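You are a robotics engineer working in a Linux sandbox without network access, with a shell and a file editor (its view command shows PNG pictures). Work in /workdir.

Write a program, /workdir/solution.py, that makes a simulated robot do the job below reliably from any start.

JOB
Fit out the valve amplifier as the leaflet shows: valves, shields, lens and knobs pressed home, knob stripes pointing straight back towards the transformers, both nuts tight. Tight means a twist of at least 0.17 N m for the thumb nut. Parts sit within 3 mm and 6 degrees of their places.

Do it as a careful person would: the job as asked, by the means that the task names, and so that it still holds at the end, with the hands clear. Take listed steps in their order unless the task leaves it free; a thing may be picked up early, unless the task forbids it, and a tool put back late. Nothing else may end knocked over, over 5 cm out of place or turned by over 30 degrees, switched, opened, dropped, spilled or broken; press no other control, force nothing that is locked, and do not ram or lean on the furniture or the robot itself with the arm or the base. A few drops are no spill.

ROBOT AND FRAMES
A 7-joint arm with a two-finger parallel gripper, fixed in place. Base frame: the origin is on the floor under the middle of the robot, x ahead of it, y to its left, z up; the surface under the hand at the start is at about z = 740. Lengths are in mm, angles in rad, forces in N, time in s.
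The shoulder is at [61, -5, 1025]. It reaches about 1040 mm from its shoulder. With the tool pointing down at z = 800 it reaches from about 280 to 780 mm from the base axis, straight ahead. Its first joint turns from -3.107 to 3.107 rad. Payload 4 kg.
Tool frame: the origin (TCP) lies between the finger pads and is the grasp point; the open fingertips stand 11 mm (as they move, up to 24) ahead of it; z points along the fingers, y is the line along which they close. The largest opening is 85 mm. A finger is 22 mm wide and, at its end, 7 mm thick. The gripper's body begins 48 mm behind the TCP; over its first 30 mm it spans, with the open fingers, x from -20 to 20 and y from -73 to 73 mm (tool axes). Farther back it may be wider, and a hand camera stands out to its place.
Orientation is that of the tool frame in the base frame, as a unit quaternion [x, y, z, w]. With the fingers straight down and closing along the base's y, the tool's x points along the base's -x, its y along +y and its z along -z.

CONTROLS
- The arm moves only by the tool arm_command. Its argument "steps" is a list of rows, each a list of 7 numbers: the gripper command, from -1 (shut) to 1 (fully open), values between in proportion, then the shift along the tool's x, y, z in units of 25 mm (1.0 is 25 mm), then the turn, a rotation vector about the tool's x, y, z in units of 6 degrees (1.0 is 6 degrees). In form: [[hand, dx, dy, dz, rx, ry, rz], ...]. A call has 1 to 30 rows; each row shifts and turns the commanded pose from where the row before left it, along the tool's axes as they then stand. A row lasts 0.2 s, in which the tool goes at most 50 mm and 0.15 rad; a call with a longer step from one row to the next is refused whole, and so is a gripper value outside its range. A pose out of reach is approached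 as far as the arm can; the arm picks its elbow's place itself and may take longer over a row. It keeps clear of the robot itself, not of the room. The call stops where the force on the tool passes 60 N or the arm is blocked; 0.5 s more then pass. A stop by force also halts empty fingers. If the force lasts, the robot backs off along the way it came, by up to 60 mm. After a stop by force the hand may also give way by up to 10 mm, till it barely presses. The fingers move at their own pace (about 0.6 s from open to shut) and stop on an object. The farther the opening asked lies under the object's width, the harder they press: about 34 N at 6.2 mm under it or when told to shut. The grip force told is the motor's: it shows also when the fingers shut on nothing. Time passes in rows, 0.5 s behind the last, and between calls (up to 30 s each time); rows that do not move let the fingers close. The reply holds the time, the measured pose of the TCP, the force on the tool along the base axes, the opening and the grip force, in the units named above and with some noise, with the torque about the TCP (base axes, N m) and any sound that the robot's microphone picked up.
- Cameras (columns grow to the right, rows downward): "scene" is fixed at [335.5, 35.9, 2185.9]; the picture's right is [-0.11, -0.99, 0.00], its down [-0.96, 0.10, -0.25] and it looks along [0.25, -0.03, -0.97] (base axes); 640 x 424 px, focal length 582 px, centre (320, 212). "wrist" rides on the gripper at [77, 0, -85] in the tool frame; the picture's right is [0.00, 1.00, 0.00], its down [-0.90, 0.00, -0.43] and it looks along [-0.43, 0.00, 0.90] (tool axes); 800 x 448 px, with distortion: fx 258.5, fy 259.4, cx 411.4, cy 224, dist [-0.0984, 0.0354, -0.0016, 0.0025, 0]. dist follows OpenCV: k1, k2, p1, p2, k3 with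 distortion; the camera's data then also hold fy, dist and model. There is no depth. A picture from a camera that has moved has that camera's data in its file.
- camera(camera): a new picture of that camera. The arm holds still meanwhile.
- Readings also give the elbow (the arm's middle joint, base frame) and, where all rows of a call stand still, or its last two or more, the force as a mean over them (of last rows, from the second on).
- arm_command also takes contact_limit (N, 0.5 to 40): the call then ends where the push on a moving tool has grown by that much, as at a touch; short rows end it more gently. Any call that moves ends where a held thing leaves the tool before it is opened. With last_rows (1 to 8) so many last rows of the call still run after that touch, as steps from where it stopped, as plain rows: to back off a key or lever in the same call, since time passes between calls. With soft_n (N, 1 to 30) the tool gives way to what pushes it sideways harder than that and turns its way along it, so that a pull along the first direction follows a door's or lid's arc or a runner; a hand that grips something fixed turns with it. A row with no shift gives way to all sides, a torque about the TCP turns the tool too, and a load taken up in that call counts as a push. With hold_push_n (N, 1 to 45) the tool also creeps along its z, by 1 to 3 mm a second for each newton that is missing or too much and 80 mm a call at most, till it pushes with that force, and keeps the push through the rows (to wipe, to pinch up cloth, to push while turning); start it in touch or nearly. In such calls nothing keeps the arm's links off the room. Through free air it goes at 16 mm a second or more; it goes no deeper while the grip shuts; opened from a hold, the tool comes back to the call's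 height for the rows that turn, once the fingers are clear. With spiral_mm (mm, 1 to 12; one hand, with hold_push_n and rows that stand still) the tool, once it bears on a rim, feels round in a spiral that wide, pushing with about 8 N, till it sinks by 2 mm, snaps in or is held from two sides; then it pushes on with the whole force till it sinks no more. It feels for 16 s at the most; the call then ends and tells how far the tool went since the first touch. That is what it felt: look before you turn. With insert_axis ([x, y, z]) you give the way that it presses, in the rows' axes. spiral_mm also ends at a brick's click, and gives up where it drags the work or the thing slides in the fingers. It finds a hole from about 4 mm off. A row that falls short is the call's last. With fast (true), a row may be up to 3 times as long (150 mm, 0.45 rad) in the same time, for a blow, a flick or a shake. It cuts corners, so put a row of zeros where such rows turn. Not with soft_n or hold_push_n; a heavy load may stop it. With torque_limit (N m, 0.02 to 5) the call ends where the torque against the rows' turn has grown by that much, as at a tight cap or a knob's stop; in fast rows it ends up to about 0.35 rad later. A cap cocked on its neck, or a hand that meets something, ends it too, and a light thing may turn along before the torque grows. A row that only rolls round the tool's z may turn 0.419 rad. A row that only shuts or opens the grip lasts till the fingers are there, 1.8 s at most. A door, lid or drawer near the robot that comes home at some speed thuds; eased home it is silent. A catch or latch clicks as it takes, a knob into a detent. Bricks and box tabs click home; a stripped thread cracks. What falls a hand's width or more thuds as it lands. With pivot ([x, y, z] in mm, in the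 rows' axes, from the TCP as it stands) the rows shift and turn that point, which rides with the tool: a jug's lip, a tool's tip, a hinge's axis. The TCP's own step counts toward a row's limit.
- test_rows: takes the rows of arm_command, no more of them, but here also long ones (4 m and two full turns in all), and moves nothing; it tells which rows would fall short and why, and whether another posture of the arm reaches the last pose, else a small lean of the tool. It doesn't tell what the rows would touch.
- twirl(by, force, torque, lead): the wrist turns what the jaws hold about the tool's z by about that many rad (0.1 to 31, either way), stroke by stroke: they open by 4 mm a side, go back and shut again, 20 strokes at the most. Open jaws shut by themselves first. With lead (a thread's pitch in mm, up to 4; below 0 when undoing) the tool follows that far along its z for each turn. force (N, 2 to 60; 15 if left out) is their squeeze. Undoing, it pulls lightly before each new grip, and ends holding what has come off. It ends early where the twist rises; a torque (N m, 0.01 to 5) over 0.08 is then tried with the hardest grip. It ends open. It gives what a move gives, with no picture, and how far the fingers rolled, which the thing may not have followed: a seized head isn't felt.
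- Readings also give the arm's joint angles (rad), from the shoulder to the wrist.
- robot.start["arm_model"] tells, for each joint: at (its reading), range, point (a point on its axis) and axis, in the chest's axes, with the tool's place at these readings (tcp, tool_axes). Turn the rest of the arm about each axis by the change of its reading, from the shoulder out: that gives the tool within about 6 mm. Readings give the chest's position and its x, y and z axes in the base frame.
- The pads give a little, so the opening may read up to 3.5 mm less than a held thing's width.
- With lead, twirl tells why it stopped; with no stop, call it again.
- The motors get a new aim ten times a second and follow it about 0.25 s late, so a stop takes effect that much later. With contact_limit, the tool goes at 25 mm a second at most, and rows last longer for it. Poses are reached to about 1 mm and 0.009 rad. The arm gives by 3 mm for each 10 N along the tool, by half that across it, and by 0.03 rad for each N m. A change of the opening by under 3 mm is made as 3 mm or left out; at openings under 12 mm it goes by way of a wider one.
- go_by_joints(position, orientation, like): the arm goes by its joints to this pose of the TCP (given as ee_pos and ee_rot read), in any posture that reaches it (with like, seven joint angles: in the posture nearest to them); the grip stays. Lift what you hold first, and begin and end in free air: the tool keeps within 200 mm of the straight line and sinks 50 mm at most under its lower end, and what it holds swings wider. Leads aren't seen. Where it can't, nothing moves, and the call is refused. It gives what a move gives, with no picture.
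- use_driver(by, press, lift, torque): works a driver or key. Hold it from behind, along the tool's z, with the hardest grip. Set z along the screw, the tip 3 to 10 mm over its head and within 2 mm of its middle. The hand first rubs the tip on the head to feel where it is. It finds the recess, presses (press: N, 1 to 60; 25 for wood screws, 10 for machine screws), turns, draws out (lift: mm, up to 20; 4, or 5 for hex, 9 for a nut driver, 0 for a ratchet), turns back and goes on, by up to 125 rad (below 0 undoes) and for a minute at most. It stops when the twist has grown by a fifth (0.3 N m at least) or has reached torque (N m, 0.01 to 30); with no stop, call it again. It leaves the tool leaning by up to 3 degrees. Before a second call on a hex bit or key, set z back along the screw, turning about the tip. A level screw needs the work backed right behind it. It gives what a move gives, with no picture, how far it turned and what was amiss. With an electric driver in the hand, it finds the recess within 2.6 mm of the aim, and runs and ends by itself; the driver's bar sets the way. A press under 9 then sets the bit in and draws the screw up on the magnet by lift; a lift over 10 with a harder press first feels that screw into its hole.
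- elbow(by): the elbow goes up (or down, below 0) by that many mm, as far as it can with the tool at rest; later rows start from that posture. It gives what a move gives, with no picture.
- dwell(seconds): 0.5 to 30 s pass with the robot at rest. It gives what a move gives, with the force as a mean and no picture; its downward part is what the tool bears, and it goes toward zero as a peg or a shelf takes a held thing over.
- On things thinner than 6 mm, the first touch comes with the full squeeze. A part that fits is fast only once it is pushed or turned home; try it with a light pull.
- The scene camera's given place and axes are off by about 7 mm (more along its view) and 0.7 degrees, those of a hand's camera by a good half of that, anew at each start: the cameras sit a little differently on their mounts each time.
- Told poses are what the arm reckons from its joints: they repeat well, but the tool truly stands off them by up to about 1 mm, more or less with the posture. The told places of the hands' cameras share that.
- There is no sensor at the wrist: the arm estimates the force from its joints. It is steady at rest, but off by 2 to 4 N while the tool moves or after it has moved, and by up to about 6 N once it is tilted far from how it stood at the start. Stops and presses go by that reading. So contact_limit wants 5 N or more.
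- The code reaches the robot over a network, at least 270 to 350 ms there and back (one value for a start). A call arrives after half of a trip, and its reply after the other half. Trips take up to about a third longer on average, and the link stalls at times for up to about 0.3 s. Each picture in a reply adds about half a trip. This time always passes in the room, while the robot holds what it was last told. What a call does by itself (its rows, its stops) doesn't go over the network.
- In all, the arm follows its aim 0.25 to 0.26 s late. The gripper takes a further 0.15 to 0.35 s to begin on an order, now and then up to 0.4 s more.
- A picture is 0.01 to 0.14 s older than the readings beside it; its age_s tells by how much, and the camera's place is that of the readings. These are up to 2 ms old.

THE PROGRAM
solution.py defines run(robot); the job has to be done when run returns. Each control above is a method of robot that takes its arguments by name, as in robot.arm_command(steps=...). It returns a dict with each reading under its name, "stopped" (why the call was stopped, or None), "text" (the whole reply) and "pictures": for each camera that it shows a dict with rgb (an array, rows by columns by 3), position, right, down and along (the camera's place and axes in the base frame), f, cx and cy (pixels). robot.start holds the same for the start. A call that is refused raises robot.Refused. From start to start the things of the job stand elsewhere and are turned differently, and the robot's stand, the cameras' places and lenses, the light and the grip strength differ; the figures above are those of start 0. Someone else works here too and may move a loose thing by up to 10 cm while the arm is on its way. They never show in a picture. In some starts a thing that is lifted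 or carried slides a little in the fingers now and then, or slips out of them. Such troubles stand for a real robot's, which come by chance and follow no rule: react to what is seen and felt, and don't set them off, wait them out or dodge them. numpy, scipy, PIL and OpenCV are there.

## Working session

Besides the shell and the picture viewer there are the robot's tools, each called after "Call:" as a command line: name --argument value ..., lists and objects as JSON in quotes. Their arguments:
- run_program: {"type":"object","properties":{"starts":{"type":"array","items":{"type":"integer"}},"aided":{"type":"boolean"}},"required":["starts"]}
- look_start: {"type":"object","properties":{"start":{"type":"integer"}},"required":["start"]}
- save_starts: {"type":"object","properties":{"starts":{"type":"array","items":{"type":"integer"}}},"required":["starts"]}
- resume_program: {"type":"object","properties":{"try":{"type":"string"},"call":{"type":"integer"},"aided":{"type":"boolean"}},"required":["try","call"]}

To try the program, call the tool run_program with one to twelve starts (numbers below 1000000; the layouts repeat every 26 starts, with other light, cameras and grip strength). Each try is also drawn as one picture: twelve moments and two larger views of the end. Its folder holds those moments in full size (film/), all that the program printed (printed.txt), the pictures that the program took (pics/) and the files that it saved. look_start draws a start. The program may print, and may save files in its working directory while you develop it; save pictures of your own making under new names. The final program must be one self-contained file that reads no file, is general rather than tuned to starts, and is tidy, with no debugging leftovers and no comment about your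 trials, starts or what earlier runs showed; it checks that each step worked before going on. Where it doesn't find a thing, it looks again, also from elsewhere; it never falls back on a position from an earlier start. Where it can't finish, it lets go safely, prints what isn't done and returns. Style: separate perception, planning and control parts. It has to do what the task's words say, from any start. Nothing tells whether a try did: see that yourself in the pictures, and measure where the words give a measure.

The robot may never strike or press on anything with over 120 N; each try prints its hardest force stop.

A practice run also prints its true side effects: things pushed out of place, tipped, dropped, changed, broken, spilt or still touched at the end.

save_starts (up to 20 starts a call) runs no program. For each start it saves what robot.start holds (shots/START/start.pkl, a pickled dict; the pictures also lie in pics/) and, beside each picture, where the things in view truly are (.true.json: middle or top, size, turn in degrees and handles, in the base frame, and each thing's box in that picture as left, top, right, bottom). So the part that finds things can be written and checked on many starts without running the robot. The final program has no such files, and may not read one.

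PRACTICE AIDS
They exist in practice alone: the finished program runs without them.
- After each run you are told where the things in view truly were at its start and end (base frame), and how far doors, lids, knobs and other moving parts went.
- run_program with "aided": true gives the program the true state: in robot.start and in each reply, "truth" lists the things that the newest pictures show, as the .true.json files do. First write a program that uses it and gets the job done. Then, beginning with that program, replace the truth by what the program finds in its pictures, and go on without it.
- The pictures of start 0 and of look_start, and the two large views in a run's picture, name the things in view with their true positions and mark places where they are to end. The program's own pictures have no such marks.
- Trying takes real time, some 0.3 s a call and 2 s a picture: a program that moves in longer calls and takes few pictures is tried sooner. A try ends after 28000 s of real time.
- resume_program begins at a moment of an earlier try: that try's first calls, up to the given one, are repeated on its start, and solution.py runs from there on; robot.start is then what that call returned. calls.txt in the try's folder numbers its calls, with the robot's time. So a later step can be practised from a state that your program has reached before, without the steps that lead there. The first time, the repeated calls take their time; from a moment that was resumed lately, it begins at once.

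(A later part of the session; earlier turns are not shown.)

View /workdir/runs/042_start1000/film.png

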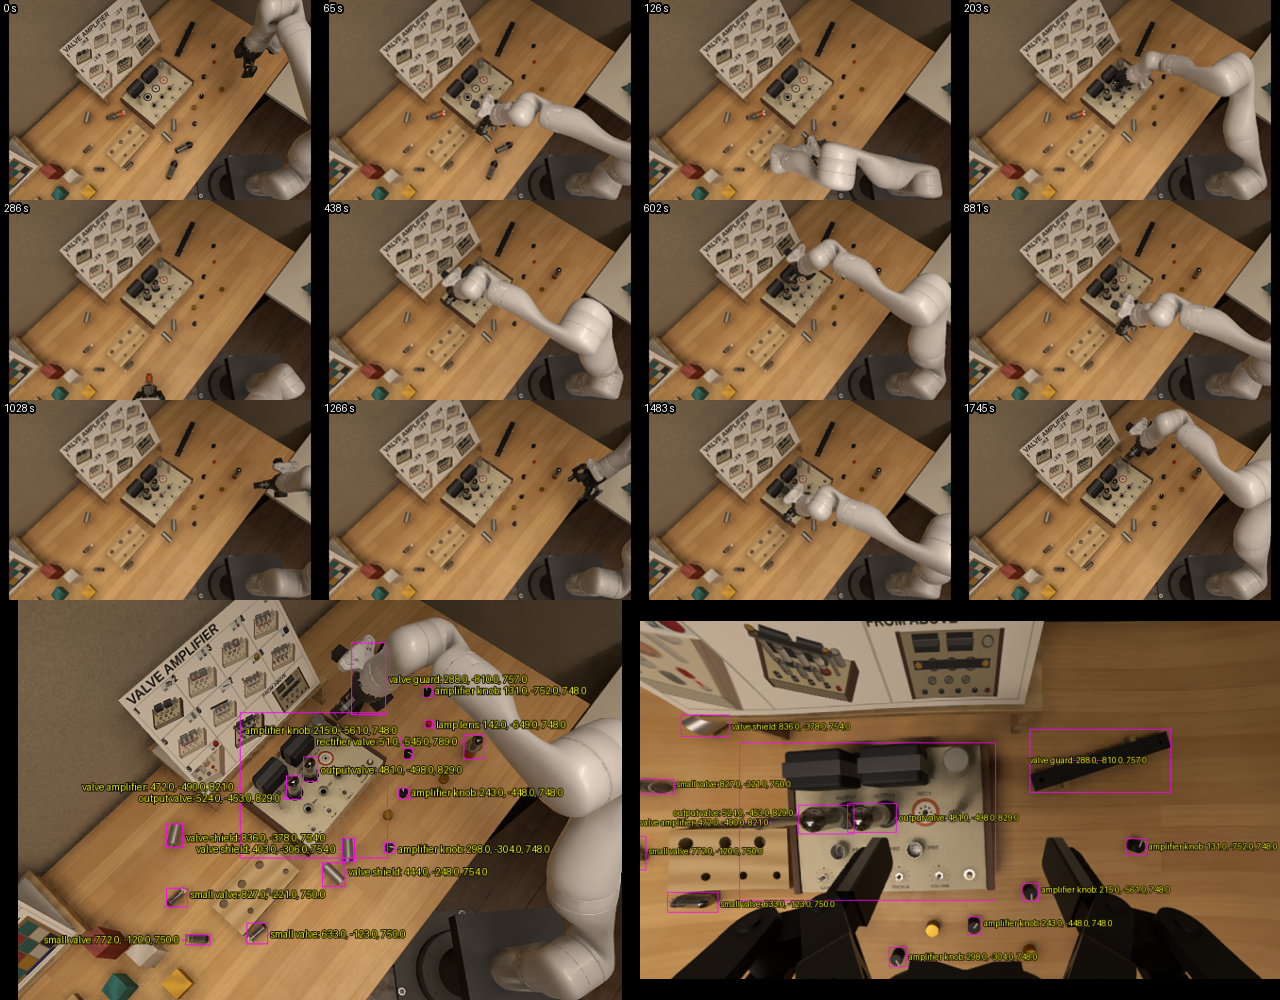

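```bash
cd /workdir && head -c 6000 runs/042_start1000/calls.txt; ls runs/042_start1000/pics | wc -l; ls runs/042_start1000/film
```

```text
1 5.9 s go_by_joints
2 6.3 s camera
3 15.9 s go_by_joints
4 16.2 s camera
5 19.7 s go_by_joints
6 20.1 s camera
7 26.5 s go_by_joints
8 32.6 s go_by_joints
9 32.9 s camera
10 36.6 s go_by_joints
11 37.0 s camera
12 40.6 s go_by_joints
13 41.0 s camera
14 44.4 s go_by_joints
15 44.8 s camera
16 51.7 s go_by_joints
17 52.1 s camera
18 55.0 s go_by_joints
19 55.4 s camera
20 59.1 s go_by_joints
21 59.4 s camera
22 61.7 s go_by_joints
23 62.1 s camera
24 65.0 s go_by_joints
25 65.3 s camera
26 68.2 s go_by_joints
27 68.7 s camera
28 71.3 s go_by_joints
29 71.7 s camera
30 74.0 s go_by_joints
31 74.4 s camera
32 77.4 s go_by_joints
33 77.8 s camera
34 80.2 s go_by_joints
35 80.6 s camera
36 83.7 s go_by_joints
37 84.0 s camera
38 86.5 s go_by_joints
39 86.8 s camera
40 111.4 s go_by_joints
41 115.8 s go_by_joints
42 116.2 s camera
43 118.9 s arm_command
44 119.3 s camera
45 121.6 s arm_command
46 123.2 s arm_command
47 125.6 s arm_command
48 127.9 s arm_command
49 129.4 s arm_command
50 132.1 s arm_command
51 135.6 s go_by_joints
52 138.8 s go_by_joints
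53 141.1 s arm_command
54 142.3 s arm_command
55 143.4 s arm_command
56 145.6 s arm_command
57 146.7 s arm_command
58 147.7 s arm_command
59 148.8 s arm_command
60 149.9 s arm_command
61 151.0 s arm_command
62 152.1 s arm_command
63 153.1 s arm_command
64 154.3 s arm_command
65 155.8 s arm_command
66 157.3 s arm_command
67 159.6 s arm_command
68 161.6 s arm_command
69 165.2 s go_by_joints
70 168.8 s go_by_joints
71 169.2 s camera
72 171.9 s arm_command
73 172.4 s camera
74 174.4 s arm_command
75 175.8 s arm_command
76 176.9 s arm_command
77 179.4 s arm_command
78 181.5 s arm_command
79 183.0 s arm_command
80 185.7 s arm_command
81 188.8 s go_by_joints
82 191.7 s go_by_joints
83 194.0 s arm_command
84 195.3 s arm_command
85 196.3 s arm_command
86 198.3 s arm_command
87 199.4 s arm_command
88 200.5 s arm_command
89 201.6 s arm_command
90 202.7 s arm_command
91 203.7 s arm_command
92 204.8 s arm_command
93 205.9 s arm_command
94 207.0 s arm_command
95 208.3 s arm_command
96 209.7 s arm_command
97 212.0 s arm_command
98 214.1 s arm_command
99 223.9 s go_by_joints
100 224.3 s camera
101 227.0 s arm_command
102 227.3 s camera
103 229.3 s arm_command
104 231.1 s arm_command
105 232.2 s arm_command
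106 234.7 s arm_command
107 236.6 s arm_command
108 238.1 s arm_command
109 240.8 s arm_command
110 244.6 s go_by_joints
111 247.2 s arm_command
112 249.7 s arm_command
113 251.2 s arm_command
114 252.9 s arm_command
115 255.6 s arm_command
116 257.9 s arm_command
117 264.9 s go_by_joints
118 271.7 s go_by_joints
119 272.1 s camera
120 274.9 s arm_command
121 275.3 s camera
122 277.7 s arm_command
123 279.1 s arm_command
124 280.2 s arm_command
125 282.7 s arm_command
126 284.7 s arm_command
127 286.2 s arm_command
128 289.4 s arm_command
129 291.5 s go_by_joints
130 296.4 s go_by_joints
131 298.6 s go_by_joints
132 300.7 s arm_command
133 302.0 s arm_command
134 303.1 s arm_command
135 304.7 s arm_command
136 305.8 s arm_command
137 306.8 s arm_command
138 307.9 s arm_command
139 309.0 s arm_command
140 310.1 s arm_command
141 311.2 s arm_command
142 312.3 s arm_command
143 313.4 s arm_command
144 314.5 s arm_command
145 316.2 s arm_command
146 318.2 s arm_command
147 322.4 s go_by_joints
148 326.3 s go_by_joints
149 329.0 s arm_command
150 330.5 s arm_command
151 332.0 s arm_command
152 333.1 s arm_command
153 335.8 s arm_command
154 337.4 s arm_command
155 344.6 s go_by_joints
156 345.0 s camera
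157 349.8 s go_by_joints
158 350.2 s camera
159 354.6 s go_by_joints
160 358.6 s go_by_joints
161 359.0 s camera
162 365.1 s go_by_joints
163 370.4 s go_by_joints
164 370.8 s camera
165 374.2 s go_by_joints
166 374.6 s camera
167 381.5 s go_by_joints
168 381.9 s camera
169 384.8 s go_by_joints
170 385.2 s camera
171 388.9 s go_by_joints
172 389.3 s camera
173 391.4 s go_by_joints
174 391.7 s camera
175 394.5 s go_by_joints
176 394.9 s camera
177 397.7 s go_by_joints
178 398.0 s camera
179 400.7 s go_by_joints
180 401.1 s camera
181 403.5 s go_by_joints
182 403.8 s camera
183 406.2 s go_by_joints
184 406.6 s camera
185 409.2 s go_by_joints
186 409.6 s camera
187 412.7 s go_by_joints
188 413.1 s camera
189 415.4 s go_by_joints
190 415.8 s camera
191 427.4 s go_by_joints
192 427.8 s camera
193 431.3 s go_by_joints
194 431.7 s camera
195 434.2 s go_by_joints
196 434.6 s camera
197 438.0 s go_by_joints
198 438.4 s camera
199 440.8 s go_by_joints
200 441.1 s camera
201 443.3 s go_by_joints
202 443.8 s camera
203 451.0 s go_by_joints
204 451.4 s camera
205 454.8 s go_by_joints
206 455.1 s camera
207 462.1 s go_by_joints
208 462.6 s camera
209 465.6 s go_by_joints
210 466.0 s camera
211 469.2 s go_by_joints
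212 469.6 s camera
213 471.9 s go_by_joints
214 472.3 s camera
215 475.4 s go_by_joints
216 475.7 s camera
217 478.5 s go_by_joints
218 478.9 s camera
219 481.6 s go_by_joints
220 482.0 s camera
221 484.2 s go_by_joints
222 484.6 s camera
223 487.6 s go_by_joints
224 488.0 s camera
225 490.3 s go_by_joints
226 490.7 s camera
227 493.1 s go_by_joints
228 493.5 s camera
229 496.0 s go_by_joints
230 496.4 s camera
231 507.6 s go_by_joints
232 508.1 s camera
233 511.6 s go_by_joints
234 512.0 s camera
235 514.5 s go_by_joints
236 514.9 s camera
237 518.5 s go_by_joints
238 518.9 s camera
239 521.2 s go_by_joints
240 521.6 s camera
241 523.9 s go_by_joints
242 524.3 s camera
243 531.7 s go_by_joints
244 532.1 s camera
245 535.5 s go_by_joints
246 535.9 s camera
247 542.8 s go_by_joints
248 543.2 s camera
249 546.4 s go_by_joints
250 546.7 s camera
251 550.4 s go_by_joints
252 550.8 s camera
253 553.0 s go_by_joints
254 553.4 s camera
255 556.3 s go_by_joints
256 556.7 s camera
257 559.4 s go_by_joints
258 559.8 s camera
259 562.5 s go_by_joints
260 562.9 s camera
261 565.3 s go_by_joints
262 565.7 s camera
263 568.6 s go_by_joints
264 569.0 s camera
265 571.3 s go_by_joints
266 571.7 s camera
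267 574.0 s go_by_joints
268 574.4 s camera
269 576.9 s go_by_joints
270 577.2 s 744
00_0s.png
01_65s.png
02_126s.png
03_203s.png
04_286s.png
05_438s.png
06_602s.png
07_881s.png
08_1028s.png
09_1266s.png
10_1483s.png
11_1745s.png
```

```bash
cd /workdir && cat src/c3_planner.py src/d_control.py
```

```text
class Planner:
    """Chooses holds and ways for the hand."""

    def __init__(self, kin):
        self.kin = kin
        self.mishaps = []       # poses of the tool at which a hold went wrong

    def pulled_in(self, pose):
        """A pose moved towards the robot as far as is needed for easy reach."""
        wrist = pose.p - self.kin.hand * pose.axis - self.kin.shoulder
        excess = np.linalg.norm(wrist[:2]) - math.sqrt(EASY_REACH ** 2 - wrist[2] ** 2)
        return pose.shifted(-unit(wrist * [1, 1, 0]) * max(excess, 0))

    def ill_fame(self, tool):
        """The added cost of a hold that is much like some that went wrong."""
        return 1.5 * sum(np.linalg.norm(tool.p - pose.p) < 25 and np.trace(tool.R.T @ pose.R) > 2.9
                         for pose in self.mishaps)

    def trouble_at(self, point):
        """A measure of how hard it is to work at a point: by what went wrong there, and by its distance."""
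        return (sum(np.linalg.norm(point - pose.p) < 70 for pose in self.mishaps) // 3
                + np.linalg.norm(point - self.kin.shoulder) / 1000)

    def in_reach(self, holds, rise):
        """The holds from which the tool can rise so far, with a cost for working near the end of the reach."""
        p, z = (np.reshape(v, (-1, 3)) for v in ([h.tool.p for h in holds], [h.tool.axis for h in holds]))
        stretch = np.array([self.kin.stretch(p + up * Z, z) for up in (0, rise)])
        return [replace(hold, cost=hold.cost + max(most - 700, 0) / 25 + self.ill_fame(hold.tool))
                for hold, least, most in zip(holds, stretch.min(axis=0), stretch.max(axis=0))
                if least > 300 and most < self.kin.reach - 1]

    def forearm_is_clear(self, room, postures):
        joints = self.kin.forward(postures)[2]
        points = joints[:, 5, None] + np.linspace(0, 1, 8)[:, None] * (joints[:, 3] - joints[:, 5])[:, None]
        return bool(np.all(points[..., 2] - 55 > room.at(points, 40)))

    def usable(self, holds, width, room, near, spares=(14, 10, 6)):
        """The holds that have room for the hand, with their openings, postures and full costs, roughly best first."""
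        for batch in itertools.batched(sorted(holds, key=lambda hold: hold.cost), 150):
            found = []
            batch = list(itertools.compress(batch, hand_is_clear(room, [hold.tool for hold in batch], width)))
            for spare, roomy, cost in zip(spares, (True, False, False), (0, 0.6, 1.5)):
                clear = np.all([hand_is_clear(room, [hold.tool.shifted(way_out(hold.tool) * back) for hold in batch],
                                              width + spare, roomy) for back in (0, 12)], axis=0)
                for hold in itertools.compress(batch, clear):
                    posture, effort = self.kin.posture(hold.tool, near)
                    if posture is not None:
                        found.append(Hold(hold.tool, hold.cost + cost + effort, width + spare, posture))
                batch = list(itertools.compress(batch, ~clear))
            yield from sorted(found, key=lambda hold: hold.cost)

    def add_way(self, hold, room, rise, load=None):
        """Finds the way from a hold up to the travelling height; False if something is in it."""
        low = hold.tool.shifted(way_out(hold.tool) * rise)
        highest = [up for up in np.arange(0, TRAVEL_Z - low.p[2], 10)
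                   if up == 0 or self.kin.stretch(low.p + up * Z, low.axis) < EASY_REACH + 10][-1]
        straight = self.pulled_in(low.shifted((TRAVEL_Z - low.p[2]) * Z))
        backed = [self.pulled_in(straight.shifted(-back * unit(low.axis * [1, 1, 0]))) for back in (60, 120)]
        knees = [low.shifted(up * Z) for up in (highest, min(highest, 60), 0)]
        for knee, top in itertools.product(knees, [straight] + backed):
            poses = [between(a, b, share) for a, b in ((low, knee), (knee, top)) for share in np.linspace(0, 1, 14)]
            if (hand_is_clear(room, poses, hold.opening).all() and hand_is_clear(room, [top], FULL_OPENING, True)[0]
                    and (not load or stays_over(room, poses[15:], load.points(4.0), 2, 1).all())
                    and self.kin.posture(top)[0] is not None):
                hold.way = [low, knee, top]
                return self.forearm_is_clear(room, hold.posture)
        return False

    def grips(self, part, room, near, like, to_fit=False, slant=math.inf):
        """Usable holds of a part, roughly from the best on.

        They come from the side of its top, within a slant; if like is a pose, they are turned much like it.
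        """
        frames = [R for R in grip_frames(part)
                  if angle_between(R[:, 2], -part.pose.axis) < slant and (not like or np.trace(R.T @ like.R) > 2.94)]
        return self.usable(self.in_reach(grip_options(part, frames, to_fit), LIFT), part.kind.width, room, near)

    def releases(self, load, targets, room, rise, near):
        """Usable holds that have a load at one of the targets, which are (pose, cost) pairs; the best first."""
        holds = [Hold(target @ load.pose.inverse(), cost) for target, cost in targets]
        return list(self.usable(self.in_reach(holds, rise), load.kind.width, room, near))

    def transfer(self, grips, targets, room, rise, breadth):
        """The cheapest transfer by one of the (hold, part) pairs to a pose that targets gives for its load, or None."""
        plans = []
        for count, (grip, part) in enumerate(grips):
            best = min((plan.cost for plan in plans), default=math.inf)
            if count > 40 * breadth or len(plans) > 3 * breadth or (count > 10 and grip.cost > best):
                break
            load = Part(part.kind, grip.tool.inverse() @ part.pose)
            releases = self.releases(load, targets(load), room, rise, grip.posture)
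            if releases and self.add_way(grip, room, LIFT, load):
                plans += [Transfer(grip, release, load) for release in releases[:3]]
        plans.sort(key=lambda plan: plan.cost)
        return next((plan for plan in plans if self.add_way(plan.release, room, rise, plan.load)), None)

    def fitting(self, bench, part, place, near, like=None):
        """A transfer of a part straight to its place, or None."""
        room = bench.room(without=[part, bench.fitted.get((SMALL, place))])
        seats = [(bench.seat(part.kind, place, yaw), 0.0) for yaw in part.kind.yaws]
        grips = ((grip, part) for grip in self.grips(part, room, near, like, to_fit=True))
        return self.transfer(grips, lambda _: seats, room, part.kind.rise, 40)

    def screwing(self, bench, place, near):
        """The most upright hold from which the wrist can screw a nut down its stud, or None."""
        room, nut = bench.room(without=[bench.fitted.get((NUT, place))]), bench.seat(NUT, place).p
        outward = heading(bearing(nut - self.kin.shoulder))
        for lean in np.radians(np.arange(0, 20, 1.0)):
            z = outward * math.sin(lean) - Z * math.cos(lean)
            tip = nut + z * (NUT.top - 2 - 23 * math.sin(lean))
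            frames = axes_from(z, outward) @ turn(Z, degrees_range(150, 30))
            holds = [Hold(Pose(R, tip - z * fingertip(NUT.width))) for R in frames]
            for hold in self.usable(self.in_reach(holds, 6), NUT.width, room, near, spares=(14, 14)):
                if self.add_way(hold, room, 16):
                    return hold
        return None

    def free_spots(self, bench, room, count):
        """Spots in easy reach with the most bare table round them."""
        points = room.grid(TABLE_Z, 10.0)
        bare = (room.at(points, 8) < TABLE_Z + 1) & bench.on_table(points, 10)
        space = cv2.distanceTransform(bare.astype(np.uint8), cv2.DIST_L2, 5) * 10
        distance = np.linalg.norm((points - self.kin.shoulder)[..., :2], axis=-1)
        merit = (np.minimum(space, 110) - 0.3 * np.abs(distance - 480)
                 - 0.02 * np.linalg.norm(points - bench.amp.p, axis=-1))
        for _ in range(count):
            spot = points.reshape(-1, 3)[merit.argmax()]
            merit[np.linalg.norm(points - spot, axis=-1) < 120] = -np.inf
            yield spot

    def laying_down(self, bench, load, spots, room, slope=0.0, tipped=UPRIGHT):
        """Poses in which a load may be let go at these spots, with the fingers just clear of the table.

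        Each comes with a cost for how far the load then sinks. A valve or shield has its top towards the robot,
        raised by a slope; a part on its side lies crosswise, so that it can be taken from either end.
        """
        kind, lies, targets = load.kind, load.kind.lying or tipped == ON_SIDE, []
        body, pads = surface(kind, 2.0)[0], load.pose.inverse()(pad_corners(kind.width))
        spin = Pose(turn(Y, -slope) @ turn(Z, -bearing(load.pose.R[2])) if lies else np.eye(3), np.zeros(3))
        offsets = np.radians([-90, -70, 70, 90]) if tipped == ON_SIDE else degrees_range(90 if lies else 165, 30)
        for spot, offset in itertools.product(spots, offsets):
            pose = resting_pose(kind, *spot[:2], bearing(self.kin.shoulder - spot) + offset, tipped) @ spin
            lowest = pose(body)[:, 2].min()
            gap = np.clip(lowest - pose(pads)[:, 2].min() + 2.5, 1, 13)
            if room.at(pose(body), 8).max() < TABLE_Z + 1 and bench.on_table(pose(body), 20).all():
                targets.append((pose.shifted(Z * (TABLE_Z + gap - lowest)), 0.3 * (gap - 1)))
        return targets

    def putting_down(self, bench, load, near):
        """Holds that lay a load on a free spot, as flat as the grip allows."""
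        room = bench.room()
        spots = list(self.free_spots(bench, room, 4))
        for slope in np.radians([0, 15, 30, 45, 60]):
            releases = self.releases(load, self.laying_down(bench, load, spots, room, slope), room, LIFT, near)
            yield from itertools.islice((hold for hold in releases if self.add_way(hold, room, LIFT, load)), 3)

    def gathering_grips(self, part, room, full_room, near, like):
        """Wide holds, askew to a part or off its middle, that bring it into line as the fingers shut.

        Each comes with the part as it then lies.
        """
        sideways = unit(np.cross(Z, part.spine if part.kind.long else part.pose.p - self.kin.shoulder))
        moves = [(skew, 0) for skew in (12, 24, 36, 45)] * part.kind.long
        moves += itertools.product((0, 12, -12) if part.kind.long else (0,), (10, 20))
        for sign, (skew, offset) in itertools.product((1, -1), moves):
            pose = part.pose.turned(Z * math.radians(sign * skew), part.pose.p).shifted(sign * offset * sideways)
            moved = Part(part.kind, pose)
            points = moved.points(4.0)
            if np.any(room.at(points) > points[:, 2] + 3):
                continue
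            for grip in itertools.islice(self.grips(moved, room, near, like), 100):
                tools = [grip.tool.shifted(way_out(grip.tool) * back) for back in (0, 12)]
                swept = itertools.takewhile(lambda opening: hand_is_clear(room, tools, opening).all(),
                                            np.arange(grip.opening, FULL_OPENING, 5))
                opening = next((wider for opening, wider in itertools.pairwise(swept)
                                if hand_is_clear(full_room, tools, opening).all()), None)
                if opening and straddles(grip.tool, opening, part):
                    yield replace(grip, opening=opening, cost=grip.cost + abs(skew) / 14 + offset / 8), moved

    def fetching(self, bench, part, near, like=None):
        """A transfer of a part to where it is easy to take, or None; if it can, it turns a tipped part back."""
        room = bench.room(without=[part])
        spots = list(self.free_spots(bench, room, 2))

        def plan(grips, tipped=part.tipped):
            return self.transfer(grips, lambda load: self.laying_down(bench, load, spots, room, 0, tipped),
                                 room, LIFT, 10)

        if part.tipped:
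            grips = self.grips(part, room, near, like, slant=part.tipped * math.pi / 2 - 0.5)
            righting = plan(((grip, part) for grip in grips), part.tipped - 1)
            if righting:
                return righting
        plans = [plan((grip, part) for grip in self.grips(part, room, near, like))]
        if not plans[0] or plans[0].grip.cost > 7:
            grips = self.gathering_grips(part, room, bench.room(), near, like)
            plans.append(plan(sorted(grips, key=lambda grip: grip[0].cost)))
        return min(filter(None, plans), key=lambda plan: plan.cost, default=None)

    def useful_shifts(self, bench, part, room):
        """Shifts over the table that leave a part easier to take, as (gain, direction, length, on top)."""
        grid = plane_grid(Pose(np.eye(3), part.pose.p), 300, 300, 4.0).reshape(-1, 3)
        heights = np.where(bench.on_table(grid), room.at(grid) - TABLE_Z, 40)
        points, wanted = grid[heights > 3], 22 + 0.6 * heights[heights > 3].clip(0, 120)
        for offset in degrees_range(180, 15)[1:]:
            direction, lengths = heading(bearing(part.spine) + offset), np.arange(0, 151, 5.0)
            shifts = np.outer(lengths, direction)
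            gaps = gaps_round(part, shifts, points)
            far = np.linalg.norm((part.pose.p + shifts - self.kin.shoulder)[:, :2], axis=1)
            trouble = (np.maximum(wanted - gaps, 0).max(axis=1, initial=0) / 25
                       + np.maximum(30 - gaps.min(axis=1, initial=30), 0) / 25 + np.maximum(far - 650, 0) / 70)
            free = np.logical_and.accumulate(np.all(gaps > np.minimum(gaps[0], 3) - 3, axis=1))
            gains = np.where(free, trouble[0] - trouble - lengths / 300, 0)
            askew = abs(math.sin(2 * offset)) if part.kind.lying else 0
            for on_top, most in ((False, 150), (False, 50), (True, 15)):
                best = gains[lengths <= most].argmax()
                if gains[best] > 0.1 and (part.kind.lying or not on_top):
                    yield gains[best] * (1 - 0.6 * askew) * (0.6 if on_top else 1), direction, lengths[best], on_top

    def holds_on_top(self, part, along, opening):
        """Holds with the shut fingers, or with one of the open ones, on a lying part this far from its middle."""
        top = part.pose(along * Z) + part.kind.width / 2 * Z
        frames = shoving_frames(bearing(top - self.kin.shoulder), 3, 90)
        return self.in_reach([Hold(Pose(R, top - lowest_spot(R, opening, side)), cost)
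                              for R, cost in frames for side in ((1, -1) if opening else (0,))], LIFT)

    def holds_behind(self, part, point, direction, full_room):
        """Holds with the shut fingers low over the table, close behind a point of a part."""
        holds, behind = [], []
        low = TABLE_Z + 0.5 * part.kind.radius if part.kind.lying else max(TABLE_Z + 3, point[2] - 9)
        for R, cost in shoving_frames(bearing(point - self.kin.shoulder), 5, 45):
            height = low - lowest_spot(R, 0, 0)[2]
            nose = R[:, 2] * min((point[2] - height) / R[2, 2], fingertip(0))
            holds.append(Hold(Pose(R, point - nose).at_height(height), cost))
        holds = self.in_reach(holds, 0)
        for back in part.kind.radius + np.arange(10, 70, 4):
            tools = [hold.tool.shifted(-direction * back) for hold in holds]
            clear = hand_is_clear(full_room, tools, 0)
            behind += [Hold(tool.shifted(-2 * direction), hold.cost + back / 50)
                       for hold, tool in itertools.compress(zip(holds, tools), clear)]
            holds = list(itertools.compress(holds, ~clear))
        return self.in_reach(behind, LIFT)

    def guard_swings(self, guard, room):
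        """Pulls off the guard's middle that swing one end towards the robot, as (point, direction, length)."""
        across = unit(np.cross(Z, guard.spine))
        direction = across * np.sign(across @ (self.kin.shoulder - guard.pose.p))
        nearer = guard.spine * np.sign(guard.spine @ (self.kin.shoulder - guard.pose.p))
        pivot = guard.pose.p - GUARD_REST_BLOCKS[1][0] * nearer
        for angle, along in itertools.product(np.radians([40, 28, 16]), (40, 100)):
            swung = Part(GUARD, guard.pose.turned(unit(np.cross(nearer, direction)) * angle, pivot))
            if room.at(swung.points(4.0), 3).max() <= TABLE_Z + GUARD_REST_HEIGHT:
                point = guard.pose.p + along * nearer
                yield point, direction, np.linalg.norm(point - pivot) * math.tan(angle)

    def shoving(self, bench, part, near):
        """A shove that leaves a part on the table easier to take, or None."""
        if part.on_deck:
            return None
        room, full_room = bench.room(without=[part]), bench.room()

        def best(holds, opening, room):
            return list(itertools.islice(self.usable(holds, opening, room, near, (0, 0)), 40))

        @functools.cache
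        def starts_on_top(along):
            return [hold for opening in (0, 40, 80)
                    for hold in best(self.holds_on_top(part, along, opening), opening, room)]

        def pushes(point, direction, length):
            for start in best(self.holds_behind(part, point, direction, full_room), 0, full_room):
                free = stays_over(full_room, [start.tool.shifted(direction * run) for run in range(50)],
                                  hand_points(0)[0], 0, 0)
                if not free.all():
                    yield start, direction * (length + free.argmin()), False

        def drags(direction, length):
            for run, share in itertools.product((2.2 * length, 1.4 * length), (0, -0.2, 0.2, -0.4, 0.4, -0.55, 0.55)):
                along = share * part.kind.top
                if abs(along + run * direction @ part.spine) < 0.82 * part.kind.top:   # at its end it would tip up
                    yield from ((start, direction * run, True) for start in starts_on_top(along))

        ways = [pushes(*swing) for swing in self.guard_swings(part, room)] if part.kind is GUARD else []
        ways += [drags(direction, length) if on_top else pushes(part.pose.p, direction, length) for
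                 _, direction, length, on_top in sorted(self.useful_shifts(bench, part, room), key=lambda way: -way[0])]
        for start, run, on_top in itertools.chain(*ways):
            path = [start.tool.shifted(run * share) for share in np.linspace(0, 1, 12)]
            end = Hold(path[-1], 0.0, start.opening, self.kin.posture(path[-1], start.posture)[0])
            if (end.posture is not None and hand_is_clear(room, path, start.opening).all()
                    and self.add_way(start, full_room, LIFT) and self.add_way(end, room, LIFT)):
                return Shove(start, end, on_top)
        return None

    def poses_along(self, start, goal, count):
        """The tool's poses as the joints turn evenly from one posture to another."""
        p, R, _, _ = self.kin.forward(np.linspace(start, goal, count))
        return list(map(Pose, R, p))

    def swing_is_clear(self, start, goal, room, opening, load):
        """True if the arm keeps well away from everything on its way from one posture to another."""
        poses = self.poses_along(start, goal, 25)[1:-1]
        clouds = [*hand_points(round(opening))] + ([load.points(4.0)] if load else [])
        return (all(stays_over(room, poses, points, 14, 9).all() for points in clouds)
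                and self.forearm_is_clear(room, np.linspace(start, goal, 25)[1:-1]))

    def route(self, start, goal, room, opening, load):
        """Postures to swing through from one posture to another, each swing fairly straight; or None."""
        lean_back, bend = np.eye(7)[1], np.eye(7)[3]
        for back, folded in ((0, 0), (0.15, 0), (0.2, 0.3), (0.35, 0.3), (0.45, 0.6)):
            detour = folded * bend - back * lean_back
            stops = [start, *(np.linspace(start, goal, 7)[[1, 5]] + detour if back else []), goal]
            if all(self.swing_is_clear(a, b, room, opening, load) for a, b in itertools.pairwise(stops)):
                return [q for a, b in itertools.pairwise(stops) for q in self.straight_swings(a, b)]
        return None

    def straight_swings(self, start, goal):
        p = np.array([pose.p for pose in self.poses_along(start, goal, 9)])
        if np.linalg.norm(p - np.linspace(p[0], p[-1], 9), axis=1).max() < 110 and p[:, 2].min() > p[::8, 2].min() - 30:
            return [goal]
        middle = (start + goal) / 2
        return self.straight_swings(start, middle) + self.straight_swings(middle, goal)


# ======================================================================================
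# Control
# ======================================================================================


class Arm:
    """Sends moves to the robot and keeps its latest readings."""

    def __init__(self, robot):
        self.robot = robot
        self.opening = FULL_OPENING
        self.sounds = ""
        self.note(robot.start)

    def note(self, reply):
        """Keeps a reply's readings; False if its call was stopped."""
        self.pose = Pose(Rotation.from_quat(reply["ee_rot"]).as_matrix(), reply["ee_pos"])
        self.joints = np.array(reply["joint angles"])
        self.gap, self.force = reply["finger_gap"], np.array(reply["wrist_force"])
        self.text = reply.get("text", "")
        self.sounds += "".join(line for line in self.text.splitlines() if line.startswith("heard"))
        return not reply.get("stopped")

    def row(self, shift=(0, 0, 0), rotation=(0, 0, 0)):
        return [self.opening / FULL_OPENING * 2 - 1, *(float(v) / 25 for v in shift),
                *(math.degrees(v) / 6 for v in rotation)]

    def rows(self, start, goal, step):
        rotation = Rotation.from_matrix(start.R.T @ goal.R).as_rotvec()
        shift = goal.p - start.p
        count = math.ceil(max(np.linalg.norm(shift) / step, np.linalg.norm(rotation) / 0.12, 1))
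        frames = start.R @ Rotation.from_rotvec(np.outer(np.arange(count) / count, rotation)).as_matrix()
        return [self.row(R.T @ shift / count, rotation / count) for R in frames]

    def run_rows(self, rows, **options):
        return all(self.note(self.robot.arm_command(steps=rows[first:first + 30], **options))
                   for first in range(0, len(rows), 30))

    def follow(self, poses, step=25.0, **options):
        """Moves in straight lines through some poses; False if the move was stopped."""
        legs = itertools.pairwise([self.pose, *poses])
        return self.run_rows([row for start, goal in legs for row in self.rows(start, goal, step)], **options)

    def settle(self, goal):
        """Takes out what is left between the tool and a pose that it has all but reached."""
        if np.linalg.norm(goal.p - self.pose.p) > 0.5 or np.trace(goal.R.T @ self.pose.R) < 3 - 0.005 ** 2:
            self.follow([goal], 10.0)

    def feel_to(self, goal, limit=8.0):
        """Moves slowly to a pose; False if the tool touched something first."""
        return self.follow([goal], 4.0, contact_limit=limit)

    def swing(self, way, posture):
        """Goes by the joints to the last of some poses, or through them all if that is refused; False if stopped."""
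        try:
            return self.note(self.robot.go_by_joints(position=way[-1].p.tolist(), like=posture.tolist(),
                                                     orientation=Rotation.from_matrix(way[-1].R).as_quat().tolist()))
        except self.robot.Refused:
            self.say("  refused", self.joints.round(1), posture.round(1))
            return self.follow(way)

    def set_opening(self, opening):
        if opening != self.opening:
            self.opening = float(opening)
            self.run_rows([self.row()])

    def holds(self, kind):
        return kind.width - 4.5 < self.gap < kind.width + 2.5

    @property
    def snapped(self):
        return "snap" in self.sounds

    def press_down(self, line, unloaded, least, most, floor):
        """Pushes the held part down a line, harder as it yields, till it snaps home; then eases off.

        The arm bends under a push, so each short step also steers the tool back to the line.
        """
        aim, touch = self.pose, self.pose.p[2]
        for _ in range(16):
            step = line.at_height(self.pose.p[2] - 3)
            aim = aim @ self.pose.inverse() @ step
            if not self.follow([step]):
                return
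            enough = min(least + 8 * (touch - self.pose.p[2]), most)
            if self.snapped or self.force[2] - unloaded > enough or self.pose.p[2] < floor:
                break
        self.say("   push", round(self.force[2] - unloaded), round(touch - self.pose.p[2], 1))
        self.run_rows(self.rows(aim, self.pose, 25.0))

    def spiral_in(self, width, force):
        """Feels round on a rim for the hole, and presses the held part into it."""
        self.run_rows([self.row()] * 2, hold_push_n=force, spiral_mm=width, insert_axis=(-Z @ self.pose.R).tolist())

    def twist(self, angle, about):
        """Turns the held part about the upright through a point."""
        pivot = self.pose.inverse()(about).tolist()
        self.run_rows([self.row(rotation=Z @ self.pose.R * angle / 4)] * 4, pivot=pivot)

    def drag(self, touch, by):
        """Comes down to bear lightly on what it touches at about a pose, moves level, and rises again."""
        for depth in (3, 5, 7):
            self.follow([touch.shifted(-depth * Z)], 1.5)
            if self.pose.p[2] > touch.p[2] - depth + 1.2:
                break
        self.follow([self.pose.shifted(by)], 3.0)
        self.follow([self.pose.shifted(10 * Z)], 2.0)

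    def screw_down(self, angle, torque, pitch):
        """Turns a nut clockwise by about this angle, and ends open; True if the twist rose to the torque."""
        self.note(self.robot.twirl(by=angle, force=15, torque=torque, lead=pitch))
        self.opening = self.gap
        return "rose to the torque" in self.text

    def picture(self):
        return self.robot.camera(camera="wrist")["pictures"]["wrist"]
```

```bash
cd /workdir && ls runs/042_start1000/pics | head -60; cat dev/data.py; cat dev/wrap.py
```

```text
000_scene.json
000_scene.png
000_wrist.json
000_wrist.png
003_wrist.json
003_wrist.png
006_wrist.json
006_wrist.png
008_wrist.json
008_wrist.png
013_wrist.json
013_wrist.png
015_wrist.json
015_wrist.png
018_wrist.json
018_wrist.png
020_wrist.json
020_wrist.png
023_wrist.json
023_wrist.png
025_wrist.json
025_wrist.png
028_wrist.json
028_wrist.png
030_wrist.json
030_wrist.png
033_wrist.json
033_wrist.png
035_wrist.json
035_wrist.png
038_wrist.json
038_wrist.png
040_wrist.json
040_wrist.png
043_wrist.json
043_wrist.png
045_wrist.json
045_wrist.png
048_wrist.json
048_wrist.png
050_wrist.json
050_wrist.png
054_wrist.json
054_wrist.png
057_wrist.json
057_wrist.png
090_wrist.json
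090_wrist.png
092_wrist.json
092_wrist.png
123_wrist.json
123_wrist.png
126_wrist.json
126_wrist.png
146_wrist.json
146_wrist.png
148_wrist.json
148_wrist.png
187_wrist.json
187_wrist.png
import sys,pickle,os; sys.path.insert(0,'/workdir')
from dev.logs import *; from dev.mont import *; from lib import *
import lib
np.set_printoptions(suppress=True,precision=2,linewidth=200)
NAMES={'output valve':OUTPUT,'rectifier valve':RECTIFIER,'small valve':SMALL,'valve shield':SHIELD,'valve guard':GUARD,'thumb nut':NUT,'amplifier knob':KNOB,'lamp lens':LENS}
KINDS={k.name:k for k in LEAFLET_ORDER}
def folder(s): return f'/workdir/runs/{"014" if s<12 else "016" if s<19 else "017"}_start{s}'
def scene(s):
    P,T,st=shots(folder(s)); f=f'/workdir/tmp/cal{s}.pkl'
    if not os.path.exists(f):
        V=[View(p_,g,np.zeros(6)) for p_,g in P]; amp,corr=calibrate(V,find_amplifier(V[0])[1]); pickle.dump((amp.R,amp.p,corr),open(f,'wb'))
    R,p,corr=pickle.load(open(f,'rb'))
    V=[View(p_,g,corr) for p_,g in P]; parts=[]
    for t in T:
        if t['name'] in NAMES:
            k=NAMES[t['name']]; y=t['yaw']+{OUTPUT:-90,RECTIFIER:-90,SMALL:-90,KNOB:90}.get(k,0)
            parts.append((k,resting_pose(k,*t['centre'][:2],math.radians(y)),t))
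    return V,Pose(R,p),parts,T,st
def save_bench(s,b,st):
    P=lambda p:None if p is None else (p.R,p.p)
    pickle.dump((P(b.amp),P(b.leaflet),P(b.riser),P(b.rack),b.strangers.heights.astype(np.int16),[(c.kind.name,P(c.pose),c.score) for c in b.loose],{k:v for k,v in st.items() if k!='pictures'}),open(f'/workdir/tmp/bench{s}.pkl','wb'))
def load_bench(s):
    a,l,ri,r,h,parts,st=pickle.load(open(f'/workdir/tmp/bench{s}.pkl','rb'))
    b=Bench(Pose(*a),Pose(*l),Pose(*ri),r and Pose(*r)); b.strangers=HeightMap(b.amp.p,h.astype(np.float32)); b.loose=[Part(KINDS[n],Pose(*p),sc) for n,p,sc in parts]
    b.guard_rest=[c.pose for c in b.loose if c.kind is GUARD][0]
    return b,st
def draw(b,room=None):
    room=room or b.room(); im=cv2.applyColorMap(((room.heights-740)*1.6).clip(0,255).astype(np.uint8),cv2.COLORMAP_TURBO)
    for c in b.loose:
        if c.kind.lying: r,k=room.cells(c.pose([0,0,c.kind.top])); cv2.circle(im,(int(k),int(r)),5,(255,255,255),-1)
    return np.ascontiguousarray(im.transpose(1,0,2)[::-1,::-1][420:1220,130:1470])
def replay(d):
    """log, corrected views by call number, amp pose"""
    L=load(d); gap=85; P={}
    for n,name,a,r in L:
        if isinstance(r,dict):
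            gap=r.get('finger_gap',gap)
            if n and r.get('pictures'): P[n]=(r['pictures']['wrist'],gap,r.get('truth'))
    f=f'{d}/cal.pkl'
    if not os.path.exists(f):
        V=[View(p,g,np.zeros(6)) for p,g,_ in list(P.values())[:17]]; amp,corr=calibrate(V,find_amplifier(V[0])[1]); pickle.dump((amp.R,amp.p,corr),open(f,'wb'))
    R,p,corr=pickle.load(open(f,'rb'))
    class VV(dict):
        def __missing__(s,n): s[n]=View(P[n][0],P[n][1],corr); s[n].truth=P[n][2]; return s[n]
    V=VV(); V.calls=list(P)
    return L,V,Pose(R,p)
def rebuild(d):
    """bench as the run's survey gave it"""
    L=load(d); gap=85; P=[]
    first=int(open(d+'/say.txt').readline().split()[0])
    for n,name,a,r in L:
        if isinstance(r,dict):
            gap=r.get('finger_gap',gap)
            if 0<n<=first and r.get('pictures'): P.append((r['pictures']['wrist'],gap))
    V=[View(p,g,np.zeros(6)) for p,g in P]; amp,corr=calibrate(V,find_amplifier(V[0])[1]); pickle.dump((amp.R,amp.p,corr),open(d+'/cal.pkl','wb'))
    lf=find_leaflet(V,amp); b=Bench(amp,lf,fit_riser(V,lf),find_rack(V,amp,560,178)); b.loose=find_parts(V,b,b.missing(),amp.p,640)
    b.guard_rest=next(p.pose for p in b.loose if p.kind is GUARD); b.strangers=map_strangers(V,b)
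    return b,V,L[0][3]
def overlay(view,room,centre,half=110,z=None,step=.5):
    """a view flattened at height z with the room's outlines"""
    g=plane_grid(Pose(np.eye(3),[*centre[:2],z or centre[2]]),half,half,step)
    im=np.ascontiguousarray(sample(view.rgb,view.lens.project(g))[...,::-1]); h=room.at(g)
    im[cv2.morphologyEx(h,cv2.MORPH_GRADIENT,np.ones((2,2)))>6]=(0,255,0)
    return np.ascontiguousarray(im.transpose(1,0,2)[::-1,::-1])
def survey(s):
    P,R,p,corr,st=pickle.load(open(f'/workdir/tmp/sv_{s}.pkl','rb'))
    return [View(a,g,corr) for a,g in P],Pose(R,p),st


# ---- development wrapper: logs every call so that a try can be replayed ----
import pickle as _pickle, time as _time


class _Logged:
    def __init__(self, robot):
        self._robot, self.Refused, self.start = robot, robot.Refused, robot.start
        self._file = open("log.pkl", "wb")
        self._n = 0
        self._save("start", {}, robot.start)

    def _save(self, name, args, reply):
        if isinstance(reply, dict) and reply.get("pictures"):
            reply = dict(reply, pictures={c: dict(p, rgb=None) for c, p in reply["pictures"].items()})
        _pickle.dump((self._n, name, args, reply), self._file)
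        self._file.flush()

    def __getattr__(self, name):
        def call(**args):
            self._n += 1
            try:
                reply = getattr(self._robot, name)(**args)
            except self.Refused as refusal:
                self._save(name, args, str(refusal))
                raise
            self._save(name, args, reply)
            if isinstance(reply, dict) and reply.get("time_s", 0) > globals().get("DEV_LIMIT", 4200):
                raise SystemExit("dev time limit")
            return reply
        return call


_plain_run = run


def run(robot):
    try:
        _plain_run(_Logged(robot))
    except SystemExit as e:
        print(e)
    import resource
    open("say.txt", "a").write("peak MB %d\n" % (resource.getrusage(resource.RUSAGE_SELF).ru_maxrss / 1024))


import builtins as _b, traceback as _tb
_LOG = [None]


def _say(self, *words):
    with open("say.txt", "a") as f:
        _b.print(getattr(self.arm.robot, "_n", 0), *words, file=f)


if "Job" in globals():
    Job.say = _say
    Arm.say = lambda self, *w: _say(type("J", (), {"arm": self})(), *w)
```

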